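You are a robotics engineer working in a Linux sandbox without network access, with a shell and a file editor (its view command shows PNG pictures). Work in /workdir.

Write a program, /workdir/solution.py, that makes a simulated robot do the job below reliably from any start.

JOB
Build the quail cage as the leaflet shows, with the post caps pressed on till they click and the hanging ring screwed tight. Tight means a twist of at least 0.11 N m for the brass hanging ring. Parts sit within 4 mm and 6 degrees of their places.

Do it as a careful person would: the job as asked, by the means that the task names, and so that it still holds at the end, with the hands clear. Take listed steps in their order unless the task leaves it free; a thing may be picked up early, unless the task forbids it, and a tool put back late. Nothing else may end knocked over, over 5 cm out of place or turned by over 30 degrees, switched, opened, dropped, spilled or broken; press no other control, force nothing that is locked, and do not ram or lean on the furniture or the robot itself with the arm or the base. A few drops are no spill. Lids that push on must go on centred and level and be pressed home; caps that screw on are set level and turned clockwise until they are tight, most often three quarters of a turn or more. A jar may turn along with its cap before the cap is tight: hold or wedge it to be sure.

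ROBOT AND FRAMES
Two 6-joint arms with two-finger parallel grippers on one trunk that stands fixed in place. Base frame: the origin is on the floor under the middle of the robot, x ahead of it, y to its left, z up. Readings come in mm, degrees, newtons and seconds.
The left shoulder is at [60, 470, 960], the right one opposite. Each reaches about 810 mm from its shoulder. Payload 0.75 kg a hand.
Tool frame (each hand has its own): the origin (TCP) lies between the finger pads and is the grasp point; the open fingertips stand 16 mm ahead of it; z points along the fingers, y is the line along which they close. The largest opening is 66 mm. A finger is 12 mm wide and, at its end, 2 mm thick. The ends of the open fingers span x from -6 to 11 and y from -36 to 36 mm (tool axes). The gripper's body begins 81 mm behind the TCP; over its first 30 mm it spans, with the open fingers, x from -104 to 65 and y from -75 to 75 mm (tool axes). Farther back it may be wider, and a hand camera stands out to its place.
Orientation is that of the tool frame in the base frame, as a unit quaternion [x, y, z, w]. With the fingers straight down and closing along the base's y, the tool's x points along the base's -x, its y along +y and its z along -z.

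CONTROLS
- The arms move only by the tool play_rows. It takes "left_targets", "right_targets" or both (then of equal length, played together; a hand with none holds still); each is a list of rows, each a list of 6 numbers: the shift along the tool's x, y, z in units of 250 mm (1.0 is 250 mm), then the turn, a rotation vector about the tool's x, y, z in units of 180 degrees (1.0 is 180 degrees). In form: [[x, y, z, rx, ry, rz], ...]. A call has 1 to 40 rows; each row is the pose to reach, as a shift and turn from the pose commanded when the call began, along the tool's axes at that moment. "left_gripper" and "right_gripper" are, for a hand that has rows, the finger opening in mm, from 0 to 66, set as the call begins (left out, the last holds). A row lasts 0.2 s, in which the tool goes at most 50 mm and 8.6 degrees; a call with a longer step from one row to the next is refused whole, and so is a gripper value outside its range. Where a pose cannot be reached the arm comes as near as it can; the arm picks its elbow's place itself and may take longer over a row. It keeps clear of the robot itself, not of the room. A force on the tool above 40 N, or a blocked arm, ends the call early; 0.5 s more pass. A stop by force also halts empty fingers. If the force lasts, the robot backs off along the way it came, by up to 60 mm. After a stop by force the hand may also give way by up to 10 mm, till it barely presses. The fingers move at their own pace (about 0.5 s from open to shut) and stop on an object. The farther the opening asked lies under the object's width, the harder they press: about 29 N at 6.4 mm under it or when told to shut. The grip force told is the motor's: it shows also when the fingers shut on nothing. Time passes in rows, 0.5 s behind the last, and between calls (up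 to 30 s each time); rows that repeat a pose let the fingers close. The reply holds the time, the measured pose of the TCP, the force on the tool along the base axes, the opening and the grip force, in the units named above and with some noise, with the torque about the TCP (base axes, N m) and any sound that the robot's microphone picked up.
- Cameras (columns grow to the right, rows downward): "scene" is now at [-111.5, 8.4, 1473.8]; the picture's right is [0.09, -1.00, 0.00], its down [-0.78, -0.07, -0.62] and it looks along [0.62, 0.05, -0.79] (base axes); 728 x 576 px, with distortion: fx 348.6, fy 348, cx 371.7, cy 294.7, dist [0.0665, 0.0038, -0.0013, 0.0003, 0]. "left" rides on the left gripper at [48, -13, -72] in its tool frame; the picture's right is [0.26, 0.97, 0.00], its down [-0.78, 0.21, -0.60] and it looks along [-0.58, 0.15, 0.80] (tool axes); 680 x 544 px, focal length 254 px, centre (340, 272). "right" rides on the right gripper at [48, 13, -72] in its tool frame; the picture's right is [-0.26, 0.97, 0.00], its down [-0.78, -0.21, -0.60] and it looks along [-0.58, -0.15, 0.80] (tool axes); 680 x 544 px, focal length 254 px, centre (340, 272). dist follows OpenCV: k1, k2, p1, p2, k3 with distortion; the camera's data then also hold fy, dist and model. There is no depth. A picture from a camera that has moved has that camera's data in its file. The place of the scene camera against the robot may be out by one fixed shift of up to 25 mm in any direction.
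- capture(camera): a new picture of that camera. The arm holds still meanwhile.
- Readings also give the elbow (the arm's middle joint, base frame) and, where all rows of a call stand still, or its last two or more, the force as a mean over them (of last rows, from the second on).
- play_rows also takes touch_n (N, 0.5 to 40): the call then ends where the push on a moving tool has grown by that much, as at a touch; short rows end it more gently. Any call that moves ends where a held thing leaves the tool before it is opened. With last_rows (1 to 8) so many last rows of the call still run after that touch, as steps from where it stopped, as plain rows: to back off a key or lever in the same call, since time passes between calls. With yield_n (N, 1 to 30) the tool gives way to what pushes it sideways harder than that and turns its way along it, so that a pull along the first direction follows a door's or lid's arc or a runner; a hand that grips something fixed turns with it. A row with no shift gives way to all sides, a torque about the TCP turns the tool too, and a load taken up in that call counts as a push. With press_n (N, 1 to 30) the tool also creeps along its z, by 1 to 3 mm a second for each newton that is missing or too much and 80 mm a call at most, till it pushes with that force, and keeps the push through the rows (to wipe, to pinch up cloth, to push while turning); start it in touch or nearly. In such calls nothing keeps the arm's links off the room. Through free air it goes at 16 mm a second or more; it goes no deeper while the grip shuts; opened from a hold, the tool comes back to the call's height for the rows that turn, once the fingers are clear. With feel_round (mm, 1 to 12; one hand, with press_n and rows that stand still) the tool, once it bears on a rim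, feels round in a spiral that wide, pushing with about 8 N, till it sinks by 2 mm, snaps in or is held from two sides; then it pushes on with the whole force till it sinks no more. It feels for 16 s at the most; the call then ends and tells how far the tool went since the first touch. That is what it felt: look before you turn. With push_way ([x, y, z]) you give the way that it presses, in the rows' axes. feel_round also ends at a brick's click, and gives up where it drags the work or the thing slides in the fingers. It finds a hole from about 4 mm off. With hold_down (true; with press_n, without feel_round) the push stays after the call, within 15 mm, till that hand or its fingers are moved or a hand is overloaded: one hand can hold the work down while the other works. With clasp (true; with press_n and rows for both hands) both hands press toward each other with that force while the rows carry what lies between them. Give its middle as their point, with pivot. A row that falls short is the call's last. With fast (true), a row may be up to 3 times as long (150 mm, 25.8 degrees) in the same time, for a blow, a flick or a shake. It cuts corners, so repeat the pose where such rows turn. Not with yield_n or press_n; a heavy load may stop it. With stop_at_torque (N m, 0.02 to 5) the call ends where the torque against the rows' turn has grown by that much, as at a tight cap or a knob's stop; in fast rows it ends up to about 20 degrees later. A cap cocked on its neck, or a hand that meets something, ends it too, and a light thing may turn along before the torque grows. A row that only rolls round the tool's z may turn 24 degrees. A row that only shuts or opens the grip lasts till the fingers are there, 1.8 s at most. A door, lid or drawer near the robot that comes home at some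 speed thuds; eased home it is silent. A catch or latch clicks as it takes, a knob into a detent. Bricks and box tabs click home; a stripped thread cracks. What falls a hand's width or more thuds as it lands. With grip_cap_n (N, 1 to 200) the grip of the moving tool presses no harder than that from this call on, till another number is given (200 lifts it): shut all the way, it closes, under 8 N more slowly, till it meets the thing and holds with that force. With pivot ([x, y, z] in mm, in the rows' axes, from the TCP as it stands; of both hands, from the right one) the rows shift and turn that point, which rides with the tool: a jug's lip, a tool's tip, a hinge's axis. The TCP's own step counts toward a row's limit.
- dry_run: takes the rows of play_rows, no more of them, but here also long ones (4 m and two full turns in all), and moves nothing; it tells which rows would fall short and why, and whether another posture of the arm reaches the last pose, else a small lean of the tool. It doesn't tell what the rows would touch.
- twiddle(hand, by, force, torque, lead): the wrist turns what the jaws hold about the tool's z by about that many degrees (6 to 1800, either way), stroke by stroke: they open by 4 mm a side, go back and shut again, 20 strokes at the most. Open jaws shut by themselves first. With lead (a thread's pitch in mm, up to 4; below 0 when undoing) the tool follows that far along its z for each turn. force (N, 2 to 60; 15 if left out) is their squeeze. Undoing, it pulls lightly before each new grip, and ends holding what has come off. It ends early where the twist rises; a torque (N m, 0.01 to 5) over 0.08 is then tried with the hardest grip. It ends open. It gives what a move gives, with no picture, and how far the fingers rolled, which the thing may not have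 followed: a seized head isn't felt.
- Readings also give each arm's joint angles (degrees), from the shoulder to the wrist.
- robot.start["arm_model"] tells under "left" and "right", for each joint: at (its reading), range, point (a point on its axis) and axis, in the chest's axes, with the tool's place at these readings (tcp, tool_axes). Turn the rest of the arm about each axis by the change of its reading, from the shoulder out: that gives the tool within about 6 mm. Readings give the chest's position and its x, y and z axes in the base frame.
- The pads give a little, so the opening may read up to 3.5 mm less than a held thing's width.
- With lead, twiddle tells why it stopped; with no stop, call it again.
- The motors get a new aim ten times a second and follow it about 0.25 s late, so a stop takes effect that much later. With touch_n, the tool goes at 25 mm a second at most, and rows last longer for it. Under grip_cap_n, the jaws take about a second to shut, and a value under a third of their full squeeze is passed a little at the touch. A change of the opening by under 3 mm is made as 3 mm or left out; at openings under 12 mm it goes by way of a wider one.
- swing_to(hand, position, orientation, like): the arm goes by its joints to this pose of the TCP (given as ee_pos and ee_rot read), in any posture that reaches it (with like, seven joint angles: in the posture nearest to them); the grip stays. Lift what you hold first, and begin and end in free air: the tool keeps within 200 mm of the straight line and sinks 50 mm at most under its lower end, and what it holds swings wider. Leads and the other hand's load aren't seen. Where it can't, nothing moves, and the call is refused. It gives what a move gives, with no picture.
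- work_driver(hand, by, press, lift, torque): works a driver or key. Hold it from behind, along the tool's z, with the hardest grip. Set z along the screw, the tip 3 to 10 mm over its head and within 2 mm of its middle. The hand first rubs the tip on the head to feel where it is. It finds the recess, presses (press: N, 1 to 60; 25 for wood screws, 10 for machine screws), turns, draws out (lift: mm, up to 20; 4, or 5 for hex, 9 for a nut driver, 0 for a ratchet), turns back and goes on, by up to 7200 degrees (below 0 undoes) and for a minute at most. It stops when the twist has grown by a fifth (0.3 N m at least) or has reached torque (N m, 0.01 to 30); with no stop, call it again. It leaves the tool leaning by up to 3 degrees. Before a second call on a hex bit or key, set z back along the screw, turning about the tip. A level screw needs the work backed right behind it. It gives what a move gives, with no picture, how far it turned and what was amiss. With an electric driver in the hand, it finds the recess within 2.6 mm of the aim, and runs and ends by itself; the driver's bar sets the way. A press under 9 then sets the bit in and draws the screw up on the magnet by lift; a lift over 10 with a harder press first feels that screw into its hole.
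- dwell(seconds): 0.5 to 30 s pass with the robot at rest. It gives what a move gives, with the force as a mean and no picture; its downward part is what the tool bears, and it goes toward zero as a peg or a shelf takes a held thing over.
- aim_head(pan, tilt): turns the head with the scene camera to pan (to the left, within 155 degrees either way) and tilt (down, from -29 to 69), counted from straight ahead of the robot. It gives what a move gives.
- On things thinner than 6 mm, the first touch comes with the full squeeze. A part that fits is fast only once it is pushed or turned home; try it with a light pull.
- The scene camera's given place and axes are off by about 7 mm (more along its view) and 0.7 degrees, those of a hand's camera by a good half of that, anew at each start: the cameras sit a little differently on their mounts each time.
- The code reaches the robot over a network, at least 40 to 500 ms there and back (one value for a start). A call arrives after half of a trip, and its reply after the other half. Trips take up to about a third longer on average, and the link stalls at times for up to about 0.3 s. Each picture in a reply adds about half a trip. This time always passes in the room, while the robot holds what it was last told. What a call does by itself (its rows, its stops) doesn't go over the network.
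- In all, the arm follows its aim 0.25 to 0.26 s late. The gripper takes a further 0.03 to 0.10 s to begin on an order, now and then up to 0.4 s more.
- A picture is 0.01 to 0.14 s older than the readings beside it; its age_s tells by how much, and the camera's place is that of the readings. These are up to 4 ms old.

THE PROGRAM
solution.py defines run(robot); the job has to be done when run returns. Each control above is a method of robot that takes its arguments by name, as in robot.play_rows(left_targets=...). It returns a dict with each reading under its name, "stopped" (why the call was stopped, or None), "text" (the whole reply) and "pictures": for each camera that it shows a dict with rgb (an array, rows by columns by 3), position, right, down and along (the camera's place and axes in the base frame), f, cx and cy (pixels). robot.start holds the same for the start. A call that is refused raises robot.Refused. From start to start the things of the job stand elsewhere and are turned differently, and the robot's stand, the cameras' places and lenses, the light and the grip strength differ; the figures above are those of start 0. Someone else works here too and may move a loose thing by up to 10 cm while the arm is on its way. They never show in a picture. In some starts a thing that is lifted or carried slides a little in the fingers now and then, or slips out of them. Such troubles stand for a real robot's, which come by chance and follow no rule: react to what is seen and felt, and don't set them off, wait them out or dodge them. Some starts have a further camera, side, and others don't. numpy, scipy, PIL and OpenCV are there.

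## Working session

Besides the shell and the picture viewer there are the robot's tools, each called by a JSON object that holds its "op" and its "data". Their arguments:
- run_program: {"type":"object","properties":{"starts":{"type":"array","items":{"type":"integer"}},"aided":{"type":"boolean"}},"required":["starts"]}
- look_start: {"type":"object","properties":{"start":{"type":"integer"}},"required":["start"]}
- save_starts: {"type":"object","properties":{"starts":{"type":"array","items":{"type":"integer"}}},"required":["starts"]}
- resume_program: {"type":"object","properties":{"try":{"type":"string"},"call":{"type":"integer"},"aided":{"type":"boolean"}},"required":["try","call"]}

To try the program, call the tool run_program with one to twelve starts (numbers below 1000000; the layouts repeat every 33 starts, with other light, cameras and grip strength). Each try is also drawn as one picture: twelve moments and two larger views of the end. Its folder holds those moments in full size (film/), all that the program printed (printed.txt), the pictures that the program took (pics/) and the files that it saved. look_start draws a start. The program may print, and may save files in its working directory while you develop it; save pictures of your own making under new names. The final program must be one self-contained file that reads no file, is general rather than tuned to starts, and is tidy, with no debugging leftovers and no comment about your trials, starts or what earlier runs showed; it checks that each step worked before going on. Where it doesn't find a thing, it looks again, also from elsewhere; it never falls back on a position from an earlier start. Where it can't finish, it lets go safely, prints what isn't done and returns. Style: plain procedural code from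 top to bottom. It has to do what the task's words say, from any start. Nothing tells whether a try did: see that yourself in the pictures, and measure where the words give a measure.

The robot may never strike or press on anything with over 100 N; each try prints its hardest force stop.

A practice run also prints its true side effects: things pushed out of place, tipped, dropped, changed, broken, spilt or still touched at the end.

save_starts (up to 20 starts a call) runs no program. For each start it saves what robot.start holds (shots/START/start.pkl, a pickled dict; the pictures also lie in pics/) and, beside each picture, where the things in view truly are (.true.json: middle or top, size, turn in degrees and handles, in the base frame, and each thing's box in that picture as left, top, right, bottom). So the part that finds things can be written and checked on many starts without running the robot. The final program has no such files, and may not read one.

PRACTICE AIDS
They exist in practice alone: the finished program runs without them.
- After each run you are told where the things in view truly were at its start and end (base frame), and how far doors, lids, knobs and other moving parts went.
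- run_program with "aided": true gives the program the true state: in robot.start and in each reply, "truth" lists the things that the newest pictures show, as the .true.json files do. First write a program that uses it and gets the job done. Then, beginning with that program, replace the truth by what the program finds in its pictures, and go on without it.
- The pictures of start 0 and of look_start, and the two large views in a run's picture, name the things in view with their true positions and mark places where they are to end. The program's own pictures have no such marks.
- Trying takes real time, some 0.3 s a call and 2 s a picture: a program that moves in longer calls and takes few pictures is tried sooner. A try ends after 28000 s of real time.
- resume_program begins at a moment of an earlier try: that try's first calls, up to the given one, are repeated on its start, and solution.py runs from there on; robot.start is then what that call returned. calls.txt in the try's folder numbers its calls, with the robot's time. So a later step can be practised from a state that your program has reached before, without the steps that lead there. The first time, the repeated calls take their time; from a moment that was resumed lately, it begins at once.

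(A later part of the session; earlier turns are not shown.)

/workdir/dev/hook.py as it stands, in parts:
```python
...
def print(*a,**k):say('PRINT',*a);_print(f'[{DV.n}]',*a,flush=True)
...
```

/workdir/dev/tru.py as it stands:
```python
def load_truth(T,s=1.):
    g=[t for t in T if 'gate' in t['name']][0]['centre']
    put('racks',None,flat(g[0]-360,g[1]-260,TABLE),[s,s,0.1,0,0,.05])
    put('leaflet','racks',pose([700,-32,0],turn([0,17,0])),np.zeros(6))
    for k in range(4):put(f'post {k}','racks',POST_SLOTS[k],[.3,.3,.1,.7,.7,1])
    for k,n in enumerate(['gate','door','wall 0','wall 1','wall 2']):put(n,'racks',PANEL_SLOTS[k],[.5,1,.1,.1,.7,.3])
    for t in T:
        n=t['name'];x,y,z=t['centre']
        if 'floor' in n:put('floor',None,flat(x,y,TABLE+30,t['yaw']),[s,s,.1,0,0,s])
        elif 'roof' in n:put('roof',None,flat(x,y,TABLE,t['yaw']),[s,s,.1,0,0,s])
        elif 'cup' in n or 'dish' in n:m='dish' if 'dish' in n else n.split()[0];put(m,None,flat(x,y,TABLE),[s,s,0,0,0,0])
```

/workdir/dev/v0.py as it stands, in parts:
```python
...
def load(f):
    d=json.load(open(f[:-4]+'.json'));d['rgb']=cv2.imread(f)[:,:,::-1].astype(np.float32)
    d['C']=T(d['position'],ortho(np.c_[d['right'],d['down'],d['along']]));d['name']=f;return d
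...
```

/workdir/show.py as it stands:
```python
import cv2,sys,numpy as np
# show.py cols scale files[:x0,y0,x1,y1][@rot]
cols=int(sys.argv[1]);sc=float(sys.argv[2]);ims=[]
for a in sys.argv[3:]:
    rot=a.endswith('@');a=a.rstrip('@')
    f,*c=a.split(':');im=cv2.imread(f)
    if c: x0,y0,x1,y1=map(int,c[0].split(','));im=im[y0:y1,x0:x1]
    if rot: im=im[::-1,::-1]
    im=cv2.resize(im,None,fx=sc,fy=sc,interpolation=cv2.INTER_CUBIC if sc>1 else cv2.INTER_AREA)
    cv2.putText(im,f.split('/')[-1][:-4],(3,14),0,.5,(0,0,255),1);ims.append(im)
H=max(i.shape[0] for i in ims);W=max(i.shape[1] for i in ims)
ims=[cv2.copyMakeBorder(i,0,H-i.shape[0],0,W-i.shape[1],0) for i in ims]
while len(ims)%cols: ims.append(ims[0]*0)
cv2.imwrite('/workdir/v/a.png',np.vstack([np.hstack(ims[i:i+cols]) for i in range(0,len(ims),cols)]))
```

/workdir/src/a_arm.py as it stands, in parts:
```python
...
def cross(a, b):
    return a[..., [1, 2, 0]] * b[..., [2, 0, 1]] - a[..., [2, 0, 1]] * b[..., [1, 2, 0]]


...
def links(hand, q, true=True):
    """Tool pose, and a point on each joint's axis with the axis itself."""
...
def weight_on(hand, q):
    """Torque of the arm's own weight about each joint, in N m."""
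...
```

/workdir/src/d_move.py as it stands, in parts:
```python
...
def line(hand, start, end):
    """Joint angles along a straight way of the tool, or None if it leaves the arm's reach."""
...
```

View /workdir/v/a.png

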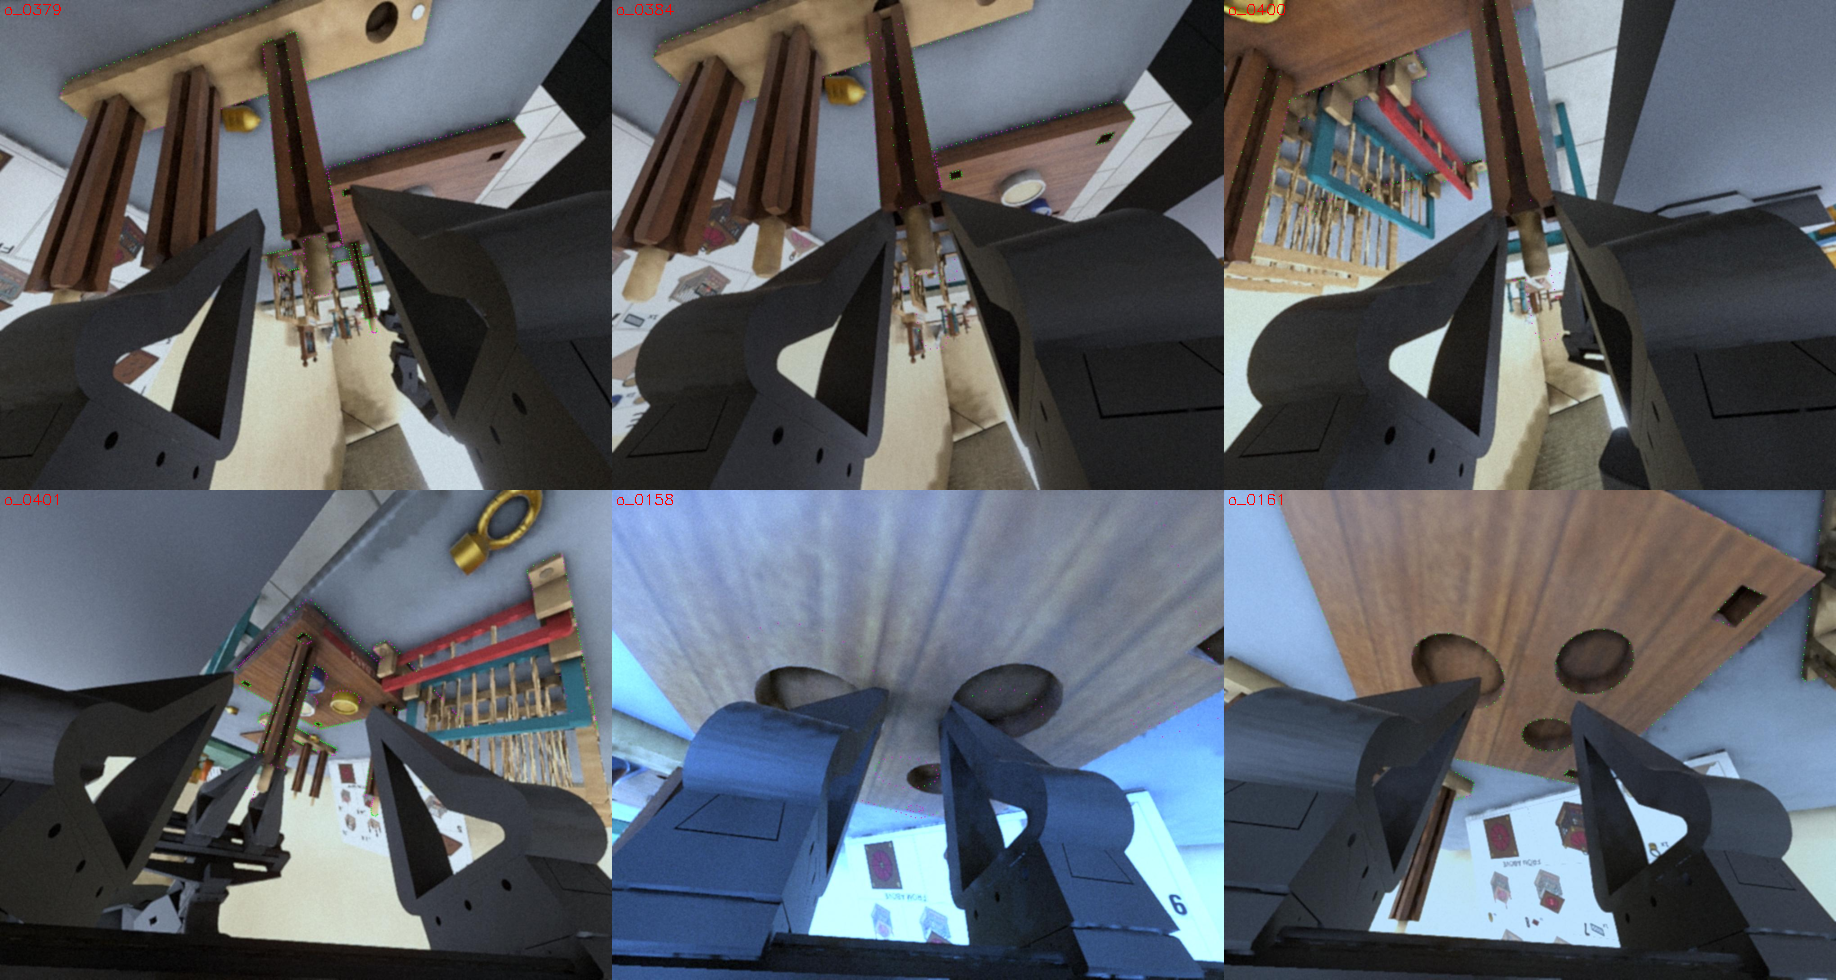

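```bash
cd /workdir; for r in runs/009* runs/010* runs/011*; do echo $r $(grep " CK " $r/log.txt | awk '{n=$1; for(i=1;i<=NF;i++) if($i=="wall" && $(i+2)=="cpu") w=$(i+1); print n":"w}' | awk 'NR%5==0' | tr '\n' ' '); done; python3 dev/lg.py 011_start6 414 625 p | cut -c1-210
```

```text
runs/009_start0
runs/009_start10
runs/009_start19
runs/009_start2
runs/009_start27
runs/009_start6
runs/010_start0 [59:174 [125:361
runs/010_start19 [80:244
runs/010_start2 [98:287
runs/010_start6 [81:221
runs/011_start0 [81:229 [123:362 [305:838 [565:1816
runs/011_start10 [75:193 [140:373 [310:798
runs/011_start19 [78:210 [146:417 [325:899 [691:2270
runs/011_start2 [103:305 [229:641 [609:1718
runs/011_start6 [64:172 [135:373 [324:834 [580:1642
414 rl f=80 p0=95 p1=78 p2=92 p3=85 | F[-6.8 -2. ] post 3[ 1. -0.2 -0.7]t0/0.3
414 CK place_wall left
414 plan wall 2 ('left', 0.31, 'tilt', 0, 'w', 6, array([0., 0., 133.]), 'drop', 0)
414 plan wall 2 ('left', 0.27, 'tilt', 0, 'w', 6, array([0., 0., 133.]), 'drop', 0)
414 plan wall 2 ('left', 0.52, 'tilt', 20, 'w', 6, array([0., 0., 133.]), 'drop', 0)
414 plan wall 0 ('left', 0.3, 'tilt', 0, 'w', 6, array([0., 0., 133.]), 'drop', 0)
418 l w0=53 | F[-6.8 -2. ] wall 0[ 1.3 -2.5 0.8]t0/1.0
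420 l w0=65 | F[-6.8 -2. ] wall 0[ 2.4 -2.8 0.8]t0/0.7
425 fingers 0 4.8 30.0
427 l w0=78 w 0:[-1.1 3.9 -0.7 0.3 0.2 -0.1] | F[-6.8 -2. ] wall 0[ 0.9 1.4 -0.7]t0/0.4
432 lr f=61 p0=76 p1=88 p2=80 p3=86 w0=90 | F[-6.8 -2.3] wall 0[1. 0.1 0.4]t0/0.3
435 lr f=63 p0=93 p1=90 p2=86 p3=87 w0=90 w 0:[-2.1 -0.1 0.1 -0.1 0.1 0.2] | F[-6.8 -2.3] wall 0[0.2 0.9 0.1]t0/0.1
448 lowered to -0.2
452 lr f=64 p0=94 p1=74 p2=88 p3=90 w0=85 | F[-7. -2.3] wall 0[0.8 0. 0.2]t0/0.4
452 CK place_wall back
452 plan wall 2 ('left', 0.27, 'tilt', 0, 'w', 6, array([0., 0., 133.]), 'drop', 0)
452 plan wall 2 ('left', 0.52, 'tilt', 20, 'w', 6, array([0., 0., 133.]), 'drop', 0)
452 plan wall 2 ('left', 0.27, 'tilt', 0, 'w', 6, array([0., 0., 133.]), 'drop', 0)
456 l w2=56 | F[-7. -2.3] wall 2[ 0.5 -1.7 0.8]t0/0.5
458 l w2=70 | F[-7. -2.3] wall 2[ 1.1 -0.1 0.7]t0/0.3
463 fingers 0 4.8 30.1
465 l w2=73 w 2:[1.8 0.6 -1.1 1.2 -0.6 0.2] | F[-7. -2.3] wall 2[ 2.3 -1.2 -0.5]t0/1.3
466 PRINT Trying again: the left arm finds no clear way
467 l w2=68 | F[-7. -2.3] wall 2[ 2.2 -0.2 0.9]t0/0.8
474 lr f=48 p1=88 p2=69 p3=83 w2=75 | F[-6.7 -2.1] wall 2[-1. 0.8 0.3]t0/0.1
477 lr f=51 p1=31 p2=75 p3=76 w2=75 | F[-6.5 -2. ] wall 2[-0.3 0.6 -0.2]t0/0.2
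492 lowered to 0.2
496 lr f=59 p1=44 p2=67 w2=79 | F[-5.8 -1.7] wall 2[ 0. -0.4 0.8]t0/0.3
496 CK place_wall right
496 plan wall 1 ('left', 0.52, 'tilt', 20, 'w', 6, array([0., 0., 133.]), 'drop', 0)
501 l w1=83 w 1:[3.8 -0.2 -0.1 -0. 0.2 -0.1] | F[-6. -1.7] wall 1[ 3.2 -2.8 0.9]t0/0.6
503 l w1=58 | F[-6. -1.7] wall 1[ 3.1 -4.2 0.8]t0/0.5
506 fingers 0 4.8 29.9
508 l w1=61 | F[-6. -1.7] wall 1[ 2.8 -2.6 -0.6]t0/0.5
513 lr f=47 p0=65 p1=40 p2=69 p3=56 w1=66 w 1:[-1.3 -4. -0.3 -0.5 0.3 0.2] | F[-5.9 -1.7] wall 1[-0.3 -1.7 1.7]t0/0.6
516 lr f=53 p0=36 p1=40 p2=77 p3=66 w1=72 | F[-5.8 -1.7] wall 1[-1.1 -1.3 2.1]t0/0.3
535 lowered to 1.8
539 lr f=58 p1=38 p2=77 p3=67 w1=91 w 1:[0.8 -1. 3.5 0.5 -0.2 0.1] | F[-4.6 -2. ] wall 1[-1. -0.9 4. ]t0/0.6
539 PRINT Trying again: the wall 1 is not fully in its place
540 plan wall 1 ('left', 0.48, 'tilt', 20, 'w', 6, array([0., 0., 133.]), 'drop', 0)
542 l f=76 p2=63 p3=73 w1=76 | F[-4.6 -2. ] wall 1[-1.1 0.1 3.4]t0/0.4
544 l f=81 p2=63 p3=70 w1=77 | F[-4.6 -2.1] wall 1[-1.1 -0.2 2.9]t0/0.2
547 fingers 0 4.8 29.8
549 l f=74 p2=87 p3=82 w1=77 | F[-4.7 -2. ] wall 1[-1.5 -0.4 2.6]t0/0.6
553 lr f=49 p2=34 p3=63 w1=53 w 1:[-1.3 -1.2 -1.6 1.4 0.1 -0.2] | F[-4.8 -2. ] wall 1[-0.2 -4.8 0. ]t3/1.5
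556 lr f=55 p2=32 p3=69 w1=48 | F[-4.5 -3.3] wall 1[-1.2 -3. 1.2]t1/0.1
576 lowered to 2.2
580 lr f=67 p2=20 p3=64 w1=72 f:[-2.2 1. 0. 0. -0. 0.1] p 0:[-2.3 1.1 0. 0. -0. 0.1] p 1:[-2.3 0.9 0. 0. -0. 0.1] p 2:[-2. 1.1 0. 0. -0. 0.1] p 3:[-2. 0.9 0. 0. -0. 0.1] w 1:[-2.2 1.1 -1.1 -0. -0.7 0.8] | F[-2.
580 CK place gate
580 plan gate ('left', 2.89, 'tilt', 20, 'w', 6, array([32., 0., 40.]), 'drop', 16)
584 l gate=82 gate:[-2.1 -0.1 -0. 0. 0.6 -0.1] | F[-3.1 -1.7] gate[-3.3 -1.3 0.4]t0/0.5
586 l gate=84 gate:[-0.1 -2.3 -0.1 -0. 0.3 -0.1] | F[-3.1 -1.7] gate[-3.3 -3.6 0.3]t0/0.8
592 fingers 0 4.8 29.7
594 l gate=81 | F[-3.1 -1.7] gate[-2.1 -2.1 0.4]t1/1.1
598 lr f=52 p0=69 p2=29 p3=68 gate=75 | F[-3.4 -1.9] gate[-0.4 0.2 0.7]t0/0.5
601 lr f=53 p0=73 p2=16 p3=72 gate=75 | F[-3.5 -2.1] gate[-0.8 0.8 -0.5]t1/0.2
617 lowered to 15.6
621 lr f=65 p0=73 p2=20 p3=55 gate=88 gate:[-0.7 0.9 3.7 -0.1 -0.2 0.4] | F[-4. -1.9] gate[ 0.8 -0.9 3.6]t0/0.2
621 PRINT Trying again: the gate is not fully in its place
623 plan gate None
623 PRINT Trying again: no grasp brings the gate to its place
624 plan gate None
624 PRINT Trying again: no grasp brings the gate to its place
625 plan gate None
625 Traceback (most recent call last):
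625 PRINT END Trouble('no grasp brings the gate to its place')
625 CK end
```

```bash
cd /workdir; python3 dev/lg.py 011_start19 410 700 p | cut -c1-190 | grep -v "plan wall"; tail -30 runs/011_start19/printed.txt | cut -c1-200 | head -5
```

```text
410 rl f=71 p0=0 p1=100 p2=96 p3=97 | F[-0.9 3.7] post 3[ 0.9 0.8 -0.6]t0/0.4
410 CK place_wall left
415 l w0=75 | F[-0.9 3.8] wall 0[1.2 0.4 1.4]t0/0.6
417 l f=33 p2=100 w0=72 w 0:[-0.6 2.4 -0.1 -0. 0.2 -0.1] | F[-1. 3.8] wall 0[0.9 2.8 1.3]t0/0.4
423 fingers 0 5.0 32.2
425 l w0=84 | F[-1. 3.8] wall 0[1.1 3.1 0.5]t0/0.6
429 lr f=72 p0=55 p1=84 p2=92 p3=91 w0=83 | F[-0.9 4.1] wall 0[0.4 1.2 0.4]t0/0.6
432 lr f=66 p0=65 p1=86 p2=95 p3=88 w0=94 | F[-0.9 4.2] wall 0[1.6 0.9 0.1]t0/0.5
450 lowered to 4.6
456 lr f=68 p0=73 p1=74 p2=90 p3=50 w0=83 w 0:[1.8 2.1 1.4 1.1 -0.4 -0.2] | F[-1.4 4.3] wall 0[ 1.7 -2.2 0.2]t2/1.1
476 lowered to 0.5
480 lr f=50 p0=83 p1=67 p2=90 p3=47 w0=81 w 0:[3. -0.8 3.9 -0.3 -0. 0.3] | F[-1.6 3.1] wall 0[4. 1.9 4.3]t0/0.3
480 PRINT Trying again: the wall 0 is not fully in its place
486 l f=53 p0=83 p3=44 w0=83 | F[-1.8 3.1] wall 0[3.7 2.1 4.4]t0/0.3
488 l f=74 p0=85 p3=91 w0=88 w 0:[-1.9 0. -0.4 0. -0.1 -0.1] | F[-1.7 3.1] wall 0[1.5 2.1 4. ]t0/0.4
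492 fingers 0 4.8 33.0
494 l f=47 p0=89 w0=89 w 0:[-0.8 2.1 -2.1 -0.1 0.3 -0.2] | F[-1.7 3.2] wall 0[1.3 5. 0.5]t0/0.3
497 lr f=12 p0=39 p1=19 p2=26 p3=0 w0=27 | F[ 29.3 -22.8] post 0[-8.7 10.4 -1.9]t0/0.1 wall 0[-31.4 51. -3.4]t18/0.6
500 lr f=9 p0=38 p1=44 p2=34 p3=0 w0=55 w 0:[1.8 -0.9 -0.4 0.5 -0.4 0.2] | F[ 28.9 -22.2] post 0[-9.7 11.3 -1.9]t0/0.1 wall 0[-33.5 48. -2.7]t14/0.6
517 lowered to 0.8
521 lr f=14 p0=46 p1=11 p3=38 w0=48 f:[0.6 -1.7 0. -0. 0. 2.2] p 0:[-2.8 1.3 -0. -0. 0. 2.2] p 1:[-2.4 -5.1 0. -0. 0. 2.2] p 2:[3.6 1.8 -0.1 -0. 0. 2.2] p 3:[4. -4.7 0. -0. 0. 2.2] w 0:[1.8 
521 CK place_wall back
527 l f=10 p0=25 w2=98 | F[ 20.2 -10.4] post 0[-17.3 18. -1.9]t0/0.2 post 1[-16.8 -16.8 0.5]t0/0.3 post 2[17.6 17.9 -0.3]t0/0.2 wall 2[-19.1 14.8 1.4]t0/0.3
529 l w2=83 | F[ 20.2 -10.4] post 0[-17.3 18. -1.9]t0/0.2 post 1[-16.8 -16.8 0.5]t0/0.3 post 2[17.6 17.9 -0.3]t0/0.2 wall 2[-18.9 14.1 1.4]t0/0.4
536 fingers 0 5.0 32.4
538 l f=10 p0=50 w2=87 w 2:[1.1 2.3 0.5 1. 0.2 -0.3] | F[ 20.2 -10.4] post 0[-17.3 18. -1.9]t0/0.2 post 1[-16.9 -16.9 0.5]t0/0.3 post 2[17.6 17.9 -0.3]t0/0.2 wall 2[-19.3 14.9 1.5]t0/1.0
544 lr f=27 p0=62 p1=10 p2=6 p3=29 w2=72 p 0:[-1.8 -0.9 -0. 0. 0. 0.2] p 1:[-1.8 -1.5 0. 0. 0. 0.2] w 2:[1.1 1.2 -3.7 -0.1 -0.7 0.2] | F[ 18.7 -11.6] post 0[-17.6 18.3 -1.9]t0/0.1 post 1[-17
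547 lr f=23 p0=58 p1=13 p2=8 p3=27 w2=85 w 2:[1.6 0.3 -0.4 -0.2 -0.4 0.1] | F[ 18.8 -11.4] post 0[-18.5 18.1 -1.9]t1/0.1 post 1[-17. -17.1 0.5]t0/0.3 post 2[17.8 18.1 -0.4]t0/0.2 wall 2[-18.
564 lowered to 0.8
568 lr f=27 p0=63 p1=43 p2=3 p3=28 w2=94 p 1:[-0.5 -2.8 -0. -0. 0. 1.] p 2:[2. 0.4 -0. -0. 0. 1.] p 3:[2.3 -2.5 0. -0. 0. 1.] w 2:[-2.1 -3. 0.7 -0.2 0.1 1.5] | F[ 19.6 -12.6] post 0[-19.1 19
568 CK place_wall right
571 l w1=71 w 1:[2.8 0.4 -0. 0. 0. 0.4] | F[ 19.6 -12.6] post 0[-19.1 19.5 -1.9]t0/0.2 post 1[-18.3 -18.6 0.6]t0/0.3 post 2[19. 19.7 -0.3]t0/0.2 wall 1[-17.7 16.1 1.7]t0/0.5
573 l w1=82 | F[ 19.6 -12.6] post 0[-19.1 19.5 -2. ]t0/0.2 post 1[-18.3 -18.6 0.5]t0/0.3 post 2[19. 19.7 -0.4]t0/0.2 wall 1[-18.1 16.8 1.5]t0/0.5
577 fingers 0 4.8 32.9
579 l w1=67 w 1:[0.3 0.4 -2.4 -0.6 0.3 -0.3] | F[ 19.6 -12.5] post 0[-19.1 19.4 -1.9]t0/0.2 post 1[-18.3 -18.7 0.6]t0/0.3 post 2[19.1 19.7 -0.3]t0/0.2 wall 1[-18.1 17.8 -1. ]t0/1.0
582 lr f=28 p0=73 p1=16 p2=26 p3=33 w1=88 | F[ 19.5 -12.4] post 0[-18.6 19. -2. ]t0/0.2 post 1[-17.9 -18.3 0.6]t0/0.4 post 2[18.8 19.2 -0.4]t0/0.2 wall 1[-20. 17.8 -0.9]t1/0.5
585 lr f=15 p0=76 p1=18 p2=31 p3=23 w1=87 | F[ 19.2 -12.4] post 0[-18.4 19. -2. ]t0/0.2 post 1[-17.7 -18.1 0.6]t0/0.4 post 2[18.7 19.1 -0.5]t0/0.2 wall 1[-19.8 17.5 -0.2]t0/0.3
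593 lowered to 139.3
599 lr f=28 p0=57 p1=6 p2=45 p3=43 w1=66 f:[1.9 -0.2 -0. -0. 0.1 0.2] p 0:[1.6 0.1 -0.3 -0. 0.1 0.2] p 1:[1.7 -0.5 0.1 -0. 0.1 0.2] p 2:[2.2 0.2 -0.2 -0. 0.1 0.2] p 3:[2.3 -0.4 0.2 -0. 0.1 0
617 lowered to 0.8
621 lr f=20 p0=36 p1=12 p2=43 p3=32 w1=93 w 1:[-1.6 -0.6 1.8 0.6 -0.3 0.5] | F[ 20.6 -12.8] post 0[-18.9 18.4 -2.2]t0/0.3 post 1[-18.1 -19.7 0.7]t0/0.4 wall 1[-18.6 18.1 2.3]t0/0.7
621 PRINT Trying again: the wall 1 is not fully in its place
626 l f=44 p2=13 w1=95 | F[ 20.5 -10.9] post 0[-20.2 19.9 -2.6]t0/0.5 post 1[-19. -21.2 0.9]t0/0.6 wall 1[-18.7 20.6 3.8]t0/0.7
628 l f=14 p2=16 w1=84 | F[ 20.5 -10.9] post 0[-20.2 19.9 -2.6]t0/0.5 post 1[-19. -21.1 0.9]t0/0.6 wall 1[-19.5 20.6 3.4]t0/0.7
634 fingers 0 4.8 32.6
636 l f=14 w1=84 w 1:[-2.6 1. -2.1 -1.3 0.7 -0.] | F[ 20.5 -10.9] post 0[-21.2 19.9 -2.6]t1/0.5 post 1[-19. -20.1 0.9]t0/0.6 wall 1[-21.4 23.9 1.2]t0/0.6
638 PRINT Trying again: the left arm finds no clear way
640 l f=13 w1=90 w 1:[2.3 1.7 0.6 -0.4 -0.5 0.1] | F[ 20.5 -10.9] post 0[-21.2 20.9 -2.6]t1/0.5 post 1[-19. -20.1 0.9]t0/0.6 wall 1[-20.2 24.7 1.5]t1/1.1
641 PRINT Trying again: the left arm finds no clear way
643 l f=15 w1=88 | F[ 20.5 -10.9] post 0[-22.2 19.9 -2.6]t1/0.5 post 1[-19. -20.1 -0.1]t0/0.6 wall 1[-21.2 24.7 0.2]t0/1.2
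646 lr f=31 p2=24 p3=30 w1=72 | F[ 20.5 -10.9] post 0[-20.2 20.9 -2.6]t0/0.5 post 1[-19. -21.1 0.9]t0/0.6 wall 1[-22. 25.4 1.4]t1/0.2
649 lr f=28 p2=0 p3=12 w1=70 | F[30.1 -6.7] post 0[-27.3 25.8 -2.6]t0/0.5 post 1[-24. -28.1 0.9]t0/0.6 wall 1[-32.9 21.2 1.7]t1/0.5
660 lowered to 110.3
666 lr f=34 p0=61 p2=17 p3=32 w1=18 f:[-4.5 -12.7 -0. -0.1 -0.1 -1.7] p 0:[-1.4 -14.7 -0. -0.1 -0.1 -1.7] p 1:[-2.4 -9.6 -0.2 -0.1 -0. -1.7] p 2:[-6.5 -15.7 0.1 -0.1 -0. -1.7] p 3:[-7.5 -10.
687 lowered to -0.6
691 lr f=26 p0=18 p2=30 p3=5 w1=54 f:[5. -3.7 0. 0. 0. 4.7] p 0:[-3.3 1.5 0. 0. 0. 4.6] p 1:[-0.2 -11.9 0.1 0. 0. 4.7] p 2:[10.2 4.6 -0.1 0. 0. 4.7] p 3:[13.3 -8.9 -0. 0. 0. 4.6] w 1:[3.4 3.
691 CK place gate
691 plan gate ('left', 2.76, 'tilt', 20, 'w', 6, array([32., 0., 40.]), 'drop', 16)
695 l gate=69 | F[ 30.7 -22.9] post 0[-30.5 6.9 -6.6]t15/0.5 gate[-31.4 23. 1.2]t0/0.3
696 STOPPED play_rows stopped in row 5 (left hand): the force on the tool passed its limit at 49 N (the readings are from after the stop); the commanded pose is now the measured one
696 PRINT Trying again: the left arm was stopped: stopped in row 5 (left hand): the force on the tool passed its limit at 49 N (the readings are from after the stop); the commanded pose is n
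698 anchor left [0.01 0.06 -0.06 0.01 0.14 0.]
698 plan gate ('left', 2.79, 'tilt', 20, 'w', 6, array([32., 0., 40.]), 'drop', 16)
700 l gate=87 | F[ 30.7 -22.9] post 0[-30.5 6.9 -6.6]t15/0.5 gate[-31.2 23.2 1.2]t0/0.6
[480] Trying again: the wall 0 is not fully in its place
[621] Trying again: the wall 1 is not fully in its place
[638] Trying again: the left arm finds no clear way
[641] Trying again: the left arm finds no clear way
[696] Trying again: the left arm was stopped: stopped in row 5 (left hand): the force on the tool passed its limit at 49 N (the readings are from after the stop); the commanded pose is now the measure
```

```bash
cd /workdir; cat dev/off.py dev/fake.py dev/map.py dev/k3.py
```

```text
# offline helpers on top of the real core
import sys,glob,json,pickle,os,time
os.environ['OMP_NUM_THREADS']='1'
for f in sorted(glob.glob('/workdir/src/*.py')): exec(compile(open(f).read(),f,'exec'))
np.set_printoptions(precision=2,suppress=True,linewidth=200)
def loadpic(f):
    d=json.load(open(f[:-4]+'.json'));d['rgb']=cv2.imread(f)[:,:,::-1].copy();return d
def truth(st):
    T={}
    for f in sorted(glob.glob(f'/workdir/shots/{st}/pics/*.true.json')):
        for t in json.load(open(f))['things']:T[t['name'],tuple(t['centre'])]=t
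    return list(T.values())
def overlay(pic,names=None,sc=1):
    im=cv2.resize(np.clip(pic.rgb,0,255).astype(np.uint8)[:,:,::-1],None,fx=sc,fy=sc,interpolation=cv2.INTER_CUBIC);C=where(pic.eye);w=solids();b=arm_balls_seen(pic.camera)
    for n in names or [n for n in W.bodies if known(n)]:
        v=visible_edges(pic,C,n,where(n),w,b)
        if not len(v.u):continue
        o,c=edge_offsets(pic,v,1.)
        for p,ok in zip(v.u,(c>0)&(abs(o)<1)):cv2.circle(im,tuple(int(a) for a in np.rint((p+.5)*sc-.5)),1 if sc>1 else 0,(0,255,0) if ok else (255,0,255),-1)
    cs=cv2.findContours(cv2.resize(pic.hidden.astype(np.uint8),None,fx=sc,fy=sc),cv2.RETR_LIST,cv2.CHAIN_APPROX_NONE)[0];cv2.drawContours(im,cs,-1,(0,255,255),1)
    return im
def sheet(ims,cols,f='/workdir/v/a.png'):
    H=max(i.shape[0] for i in ims);Wd=max(i.shape[1] for i in ims);ims=[cv2.copyMakeBorder(i,0,H-i.shape[0],0,Wd-i.shape[1],0) for i in ims]
    while len(ims)%cols:ims.append(ims[0]*0)
    cv2.imwrite(f,np.vstack([np.hstack(ims[i:i+cols]) for i in range(0,len(ims),cols)]))
def rectify(pic,C,o,ax,ay,xr,yr,sc=6,grid=10):
    xs=np.arange(xr[0],xr[1],1/sc);ys=np.arange(yr[1],yr[0],-1/sc);X,Y=np.meshgrid(xs,ys)
    u=project(pic,C,np.array(o)+X[...,None]*np.array(ax)+Y[...,None]*np.array(ay)).astype(np.float32)
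    im=np.clip(cv2.remap(pic.rgb,u,None,cv2.INTER_CUBIC)*1.25,0,255).astype(np.uint8)[:,:,::-1].copy();g=im.copy()
    for x in range(-(-xr[0]//grid)*grid,xr[1],grid):k=int(round((x-xr[0])*sc));cv2.line(g,(k,0),(k,9999),(0,255,0),1);cv2.putText(im,str(x),(k+1,10),0,.35,(0,255,255));cv2.putText(g,str(x),(k+1,10),0,.35,(0,255,255))
    for y in range(-(-yr[0]//grid)*grid,yr[1],grid):k=int(round((yr[1]-y)*sc));cv2.line(g,(0,k),(9999,k),(0,255,0),1);cv2.putText(im,str(y),(0,k-1),0,.35,(0,255,255));cv2.putText(g,str(y),(0,k-1),0,.35,(0,255,255))
    return cv2.addWeighted(im,.7,g,.3,0)
def from_truth(st):
    begin(SimpleNamespace(start=pickle.load(open(f'/workdir/shots/{st}/start.pkl','rb'))));T=truth(st);load_truth(T,.3);return T
def feed(f,opening=66):
    h=f.split('_')[-1][:-4];d=loadpic(f);q=backward(h,camera_pose(d)@inv(W.arm[h].mount));note_joints(h,q);W.arm[h].opening=opening
    o=OTHER[h];W.arm[o].q=np.array([-30,-30,100,0,90,0.])
    return develop(h,d)
exec(open('/workdir/dev/tru.py').read())
def rundir(run):return glob.glob(f'/workdir/runs/{run}')[0] if glob.glob(f'/workdir/runs/{run}') else glob.glob(f'/workdir/runs/{run}*')[0]
def picfiles(d):
    caps=[int(l.split()[0]) for l in open(d+'/calls.txt') if 'capture' in l];fs=[f for f in sorted(glob.glob(d+'/pics/*.png')) if '/000_' not in f]
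    return dict(zip(caps[::-1],fs[::-1]))
def serve(d,n,cams):
    F=picfiles(d);P={c:loadpic(F[n-len(cams)+1+i]) for i,c in enumerate(cams)}
    W.robot=SimpleNamespace(capture=lambda camera:dict(pictures=P))
def load_ck(run,n=None):
    d=rundir(run);n=n or max(int(f.split('_')[-1][:-4]) for f in glob.glob(d+'/ck_*.pkl'))
    vars(W).update(pickle.load(open(f'{d}/ck_{n}.pkl','rb'))[1]);W.shapes=make_shapes();W.grasps=make_grasps();W.pics=[]
def load_state(run,n):
    """state saved before the look that ended with call n; redoes that look and returns its shares"""
    d=rundir(run);n,st,cams,names=pickle.load(open(f'{d}/st_{n}.pkl','rb'));vars(W).update(st);W.shapes=make_shapes();W.grasps=make_grasps()
    serve(d,n,cams);return look(cams,names)
def looks(run):return sorted(int(f.split('_')[-1][:-4]) for f in glob.glob(rundir(run)+'/st_*.pkl'))
def crop(pic,name,R=45,size=300,over=True):
    C=where(pic.eye);m=middle_ball(name,where(name))[0,:3];u0=project(pic,C,m);r=pic.f*R/max((m-C[:3,3])@C[:3,2],30);sc=size/2/r
    im=cv2.warpAffine(np.clip(pic.rgb,0,255).astype(np.uint8)[:,:,::-1].copy(),np.array([[sc,0,size/2-sc*u0[0]],[0,sc,size/2-sc*u0[1]]]),(size,size),flags=cv2.INTER_CUBIC)
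    v=visible_edges(pic,C,name,where(name),solids(),arm_balls_seen(pic.camera))
    if len(v.u) and over:
        o,c=edge_offsets(pic,v,1.)
        for u,ok in zip(v.u,(c>0)&(abs(o)<1)):cv2.circle(im,tuple(((u-u0)*sc+size/2).astype(int).tolist()),1,(0,255,0) if ok else (255,0,255),-1)
    return im
# a dry kinematic robot, to shake out coding errors:  fake.py start
import sys,pickle,os,glob,json
os.chdir('/tmp');src=open('/workdir/solution.py').read();exec(compile(src,'/workdir/solution.py','exec'))
st=int(sys.argv[1]);T={}
for f in sorted(glob.glob(f'/workdir/shots/{st}/pics/*.true.json')):
    for t in json.load(open(f))['things']:T[t['name'],tuple(t['centre'])]=t
class Fake:
    class Refused(Exception):pass
    def __init__(s):
        s.start=pickle.load(open(f'/workdir/shots/{st}/start.pkl','rb'));s.start['truth']=list(T.values());s.t=0
        s.q={h:joints_read(h,s.start) for h in HANDS};s.c=dict(s.q);s.o={h:66 for h in HANDS};s.w={h:np.zeros(6,int) for h in HANDS}
        s.m={h:inv(forward(h,s.q[h],False))@camera_pose(s.start['pictures'][h]) for h in HANDS}
    def rep(s):
        r=dict(stopped=None,text='',clock=s.t)
        for h in HANDS:r.update({h+'_joint angles':np.insert(s.q[h],2,0),h+'_ee_pos':forward(h,s.q[h],False)[:3,3],h+'_opening':s.o[h],h+'_force':0,h+'_finger_force':0,h+'_wrist_torque':[0,0,0]})
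        return r
    def swing_to(s,hand,position,orientation,like):s.c[hand]=np.delete(like,2);return s.rep()
    def dwell(s,seconds):return s.rep()
    def play_rows(s,**a):
        for h in HANDS:
            if h+'_targets' in a:
                A=last=forward(h,s.c[h],False)
                for r in a[h+'_targets']:
                    M=A@pose(np.array(r[:3])*250,turn(np.array(r[3:])*180));D=inv(last)@M;last=M;s.t+=.2
                    if norm(D[:3,3])>50 or norm(turn_of(D[:3,:3]))>8.6:raise s.Refused('long row')
                    c=s.c[h]=backward(h,M,False);l=weight_on(h,c)
                    s.q[h]=np.clip(s.q[h],c+LAG[1]+LAG_LOAD[1]*l,c+LAG[0]+LAG_LOAD[0]*l)
                if h+'_gripper' in a:s.o[h]=a[h+'_gripper'] or DV.width
        s.t+=.8;return s.rep()
    def capture(s,camera):
        d=dict(s.start['pictures'][camera]);s.t+=.5
        if camera in HANDS:C=forward(camera,s.q[camera],False)@s.m[camera];d.update(position=C[:3,3],right=C[:3,0],down=C[:3,1],along=C[:3,2])
        return dict(pictures={camera:d})
def fit(pic,name,least=0):return .9
def search(*a):return np.zeros(len(W.x))
def overlay(*a):return np.zeros((2,2),np.uint8)
DV.width=30;DV.quiet=True
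wrap_('take',None,lambda n,h,g:setattr(DV,'width',g.width))
wrap_('pinch_floor',lambda r,b,w:(setattr(DV,'width',r[1].width),say('pinch',r[0],len(w),r[1].point)))
F=Fake()
if len(sys.argv)>2:
    RESUME=sys.argv[2];s=pickle.load(open(RESUME,'rb'))[1]
    for h in HANDS:a=s['arm'][h];F.q[h]=a.q;F.c[h]=a.aim;F.o[h]=a.opening;F.m[h]=a.mount
else:
    def hunt(names,hints=(),first=()):
        if first:
            load_truth(F.start['truth']);go_over(HANDS,carry(where('racks'),[[500,0,0.]]),np.ones(1))
            for k,n in enumerate(CAPS+['ring']):put(n,None,flat(300+k*9,-100-70*k if k<4 else 600,TABLE,70*k)@LYING[kind(n)],np.zeros(6))
run(F)
exec(open('/workdir/dev/off.py').read())
def plot(size=1.0,title=''):
    im=np.full((int(640*size),int(1300*size),3),235,np.uint8)
    P=lambda p:np.stack([(650-p[...,1])*size,(820-p[...,0])*size],-1).astype(np.int32)
    w=solids()
    for k in np.argsort(w.middle[:,2]+w.half[:,2]):
        h=w.middle[k]+((DRUM if w.round[k] else CUBE)*w.half[k])@w.axes[k].T;c=cv2.convexHull(P(h))
        cv2.fillConvexPoly(im,c,tuple(map(int,w.colour[k][::-1])));cv2.polylines(im,[c],True,(0,0,0),1)
    for n in SMALL:
        if known(n):
            M=where(n);cv2.putText(im,n,tuple(P(M[:3,3]).tolist()),0,.45,(0,0,255));cv2.line(im,tuple(P(M[:3,3]).tolist()),tuple(P(carry(M,[0,0,45])).tolist()),(255,0,0),1)
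    if hasattr(W,'site'):
        for M in floor_way()[1::2]+[W.site] if known('floor') else []:cv2.polylines(im,[P(carry(M,105*np.array(QUARTERS)))],True,(0,160,0),1)
    for h in HANDS:
        for b in arm_balls(h,angles(h),tool_balls(h)):cv2.circle(im,tuple(P(b[:3]).tolist()),int(b[3]*size),(150,150,150),1)
    cv2.putText(im,title,(5,15),0,.5,(0,0,0));return im
if __name__=='__main__':
    ims=[]
    for a in sys.argv[1:]:
        r,n=(a.split(':')+[0])[:2];load_ck(r,int(n));ims.append(plot(.7,a))
    sheet(ims,min(2,len(ims)))
exec(open('/workdir/dev/off.py').read())
import re
A=[];y=[]
for d in glob.glob('/workdir/runs/010_*'):
    F={int(m[1]):np.array(eval(m[2])) for l in open(d+'/log.txt') for m in [re.match(r'\[(\d+) .* F (\[.*\])',l)] if m}
    for n,hand,b,q,aim,way,free,held,want in pickle.load(open(d+'/log.pkl','rb')):
        if n not in F or abs(q-aim).max()>5 or held:continue
        tool,pts,ax=links(hand,q,False);J=np.vstack([cross(ax,tool[:3,3]-pts).T/1000,ax.T]);Ji=inv(J.T)
        if np.abs(Ji[:3]).max()>15:continue
        w=weight_on(hand,q)
        A.append(np.c_[Ji[:3]*(q-aim),Ji[:3]*w][:,[0,1,2,3,4,7,8,9,10]]);y.append(F[n])
A=np.vstack(A);y=np.concatenate(y);wt=np.ones(len(y))
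for _ in range(10):
    x=np.linalg.lstsq(A*wt[:,None],y*wt,rcond=None)[0];r=y-A@x;wt=1/np.sqrt(1+(r/1)**2)
print(len(y),x,np.percentile(abs(r),[50,90]),np.percentile(abs(y),[50,90]),np.degrees(x[:5]),1/x[:5])
```

```bash
cd /workdir; python3 show.py 2 0.7 runs/011_start19/o_0479.jpg runs/011_start19/o_0480.jpg runs/011_start6/o_0538.jpg runs/011_start6/o_0539.jpg
```

```text
(no output)
```

View /workdir/v/a.png

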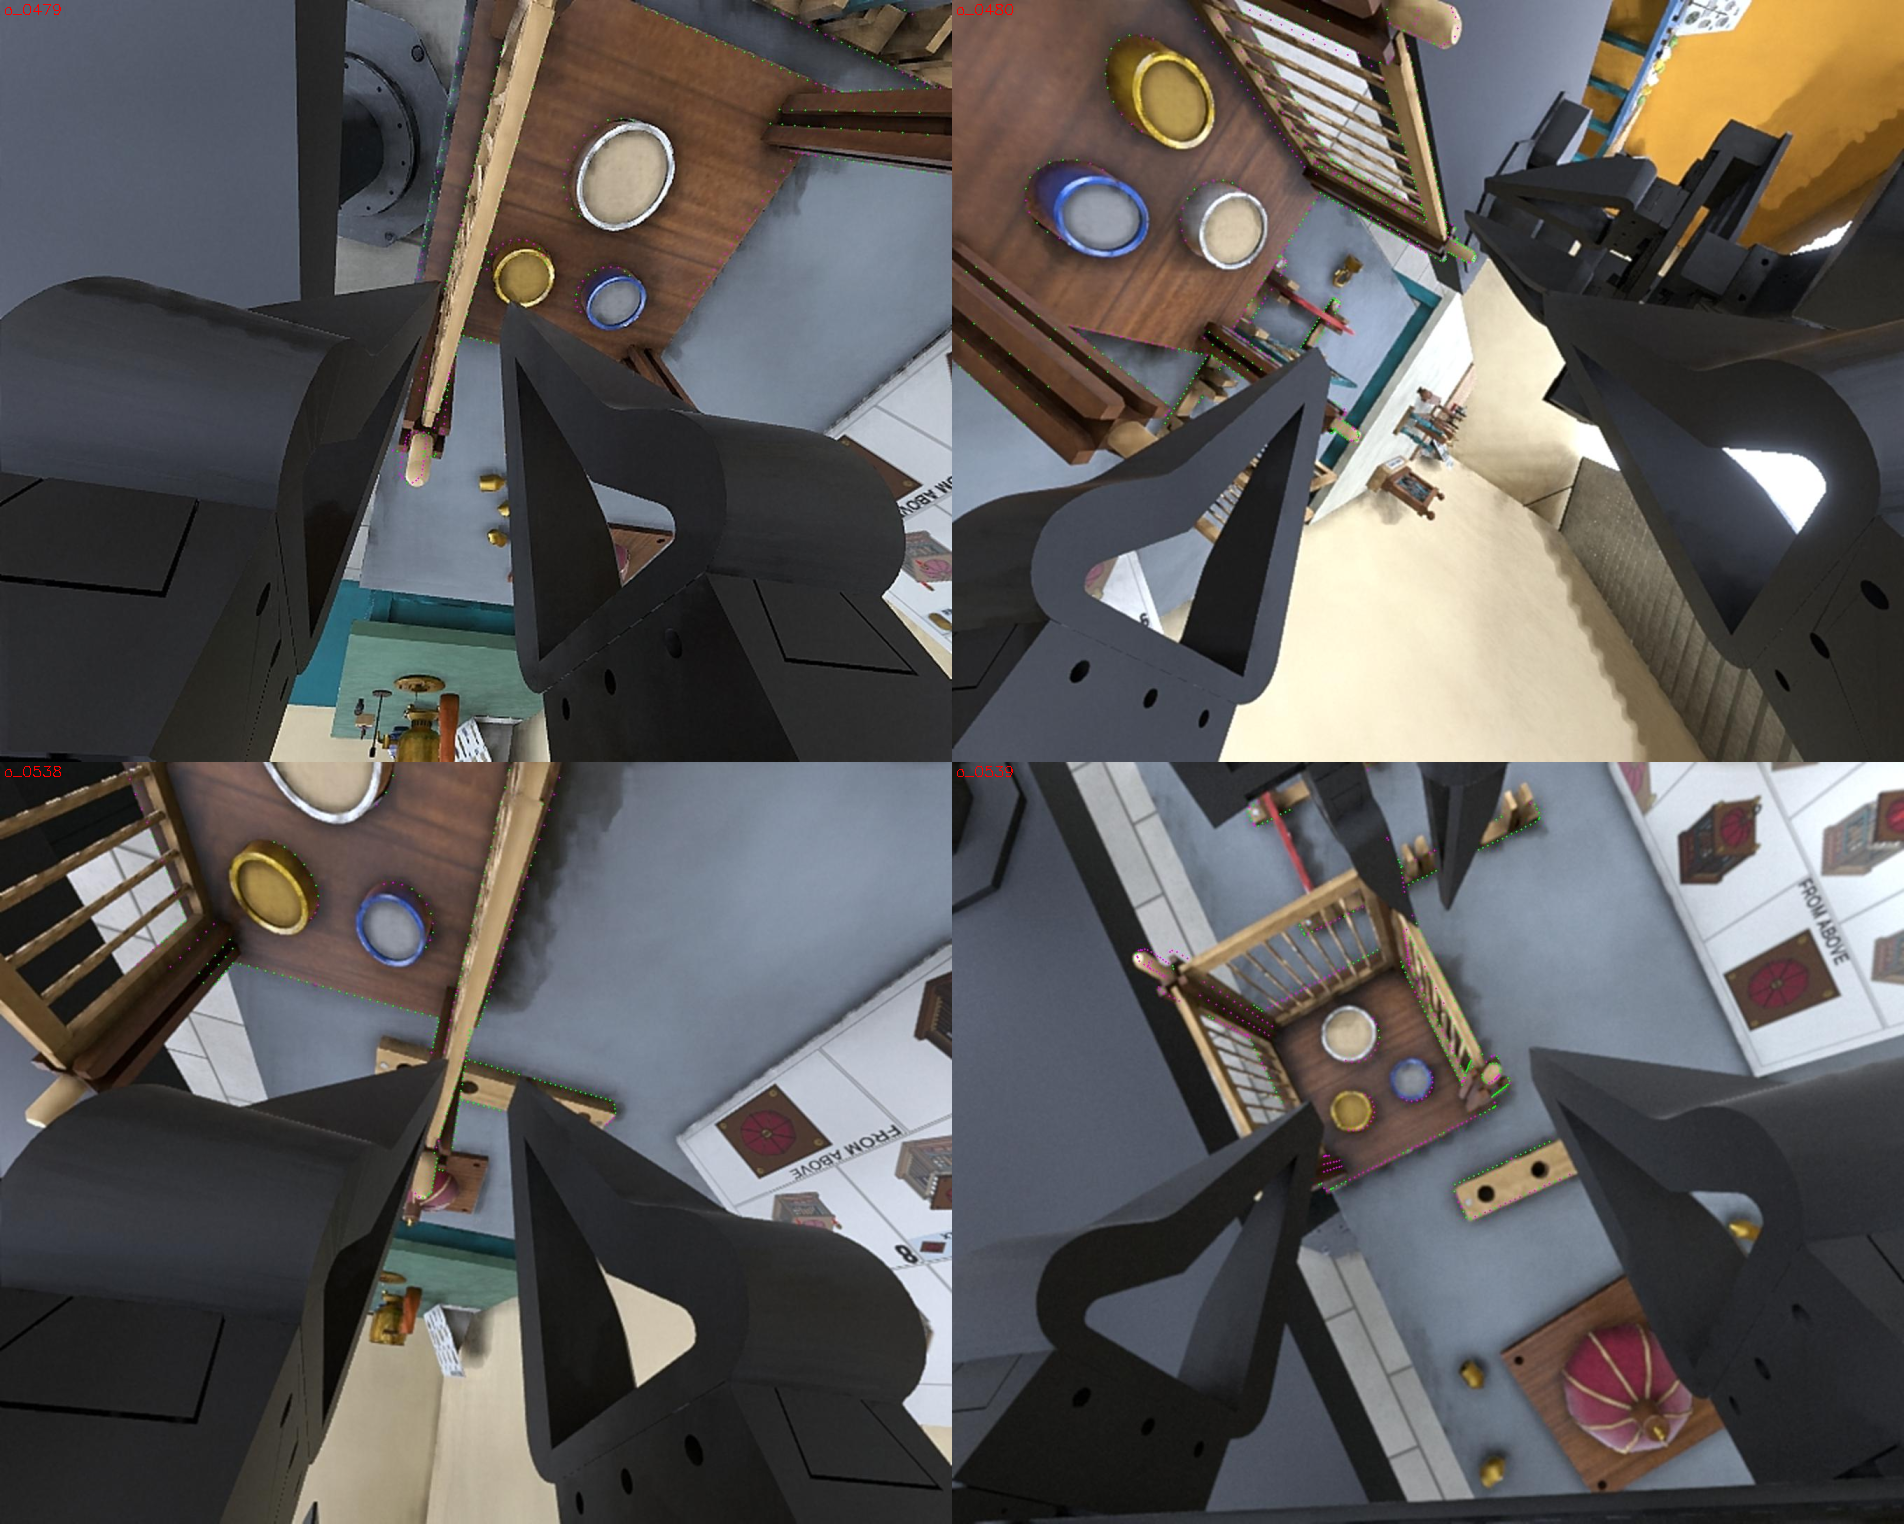

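```bash
cd /workdir; cat > dev/k4.py <<'E'
exec(open('/workdir/dev/off.py').read())
R=[]
for d in glob.glob('/workdir/runs/011_*'):
    for n,hand,b,q,aim,way,free,held,want,F,T in pickle.load(open(d+'/log.pkl','rb')):
        if abs(q-aim).max()>6:continue
        tool,pts,ax=links(hand,q,False);J=np.vstack([cross(ax,tool[:3,3]-pts).T/1000,ax.T])
        R.append(np.r_[J.T@np.r_[F,T],q-aim,weight_on(hand,q),free,held is not None,hand=='left',int(d.split('start')[1]),way])
R=np.array(R);print(R.shape)
for j in range(6):
    y=R[:,j];A=np.c_[R[:,6+j],R[:,12+j],np.ones(len(y))];wt=np.ones(len(y))
    for _ in range(20):
        x=np.linalg.lstsq(A*wt[:,None],y*wt,rcond=None)[0];r=y-A@x;wt=1/np.sqrt(1+(r/np.median(abs(r)))**2)
    print(j,x,'res',np.percentile(abs(r),[50,90]),'y',np.percentile(abs(y),[50,90]),'dq',np.percentile(R[:,6+j],[1,10,50,90,99]))
im=np.full((700,1500,3),255,np.uint8)
for j in range(6):
    ox,oy=250+500*(j%3),175+350*(j//3);sx=220/np.percentile(abs(R[:,6+j]),99.7);sy=160/np.percentile(abs(R[:,j]),99.7)
    cv2.line(im,(ox-240,oy),(ox+240,oy),(0,0,0));cv2.line(im,(ox,oy-170),(ox,oy+170),(0,0,0));cv2.putText(im,'%d x%.2f y%.2f'%(j,220/sx,160/sy),(ox-240,oy-150),0,.5,(0,0,0))
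    for r in R:cv2.circle(im,(int(ox+r[6+j]*sx),int(oy-r[j]*sy)),1,(255,0,0) if r[18] else (0,0,255),-1)
cv2.imwrite('v/a.png',im)
E
python3 dev/k4.py
```

```text
(2046, 28)
0 [0.9  0.   0.04] res [0.32 1.21] y [0.34 1.23] dq [-0.53 -0.27 -0.04  0.21  0.49]
1 [ 1.27 -0.1  -1.25] res [1.28 3.09] y [1.63 3.9 ] dq [-1.78 -0.07  0.46  2.81  3.34]
2 [ 4.38 -0.45  0.66] res [1.25 3.31] y [2.34 4.67] dq [-1.27 -0.57  0.    0.8   1.25]
3 [ 0.12 -0.64 -0.  ] res [0.15 0.55] y [0.16 0.53] dq [-0.83 -0.37  0.    0.33  0.89]
4 [-0.1  -1.62  0.01] res [1.04 3.32] y [1.07 3.26] dq [-0.74 -0.23  0.25  0.7   0.99]
5 [ 0.02 -0.17  0.  ] res [0.03 0.08] y [0.03 0.08] dq [-1.   -0.44 -0.06  0.38  1.03]
```

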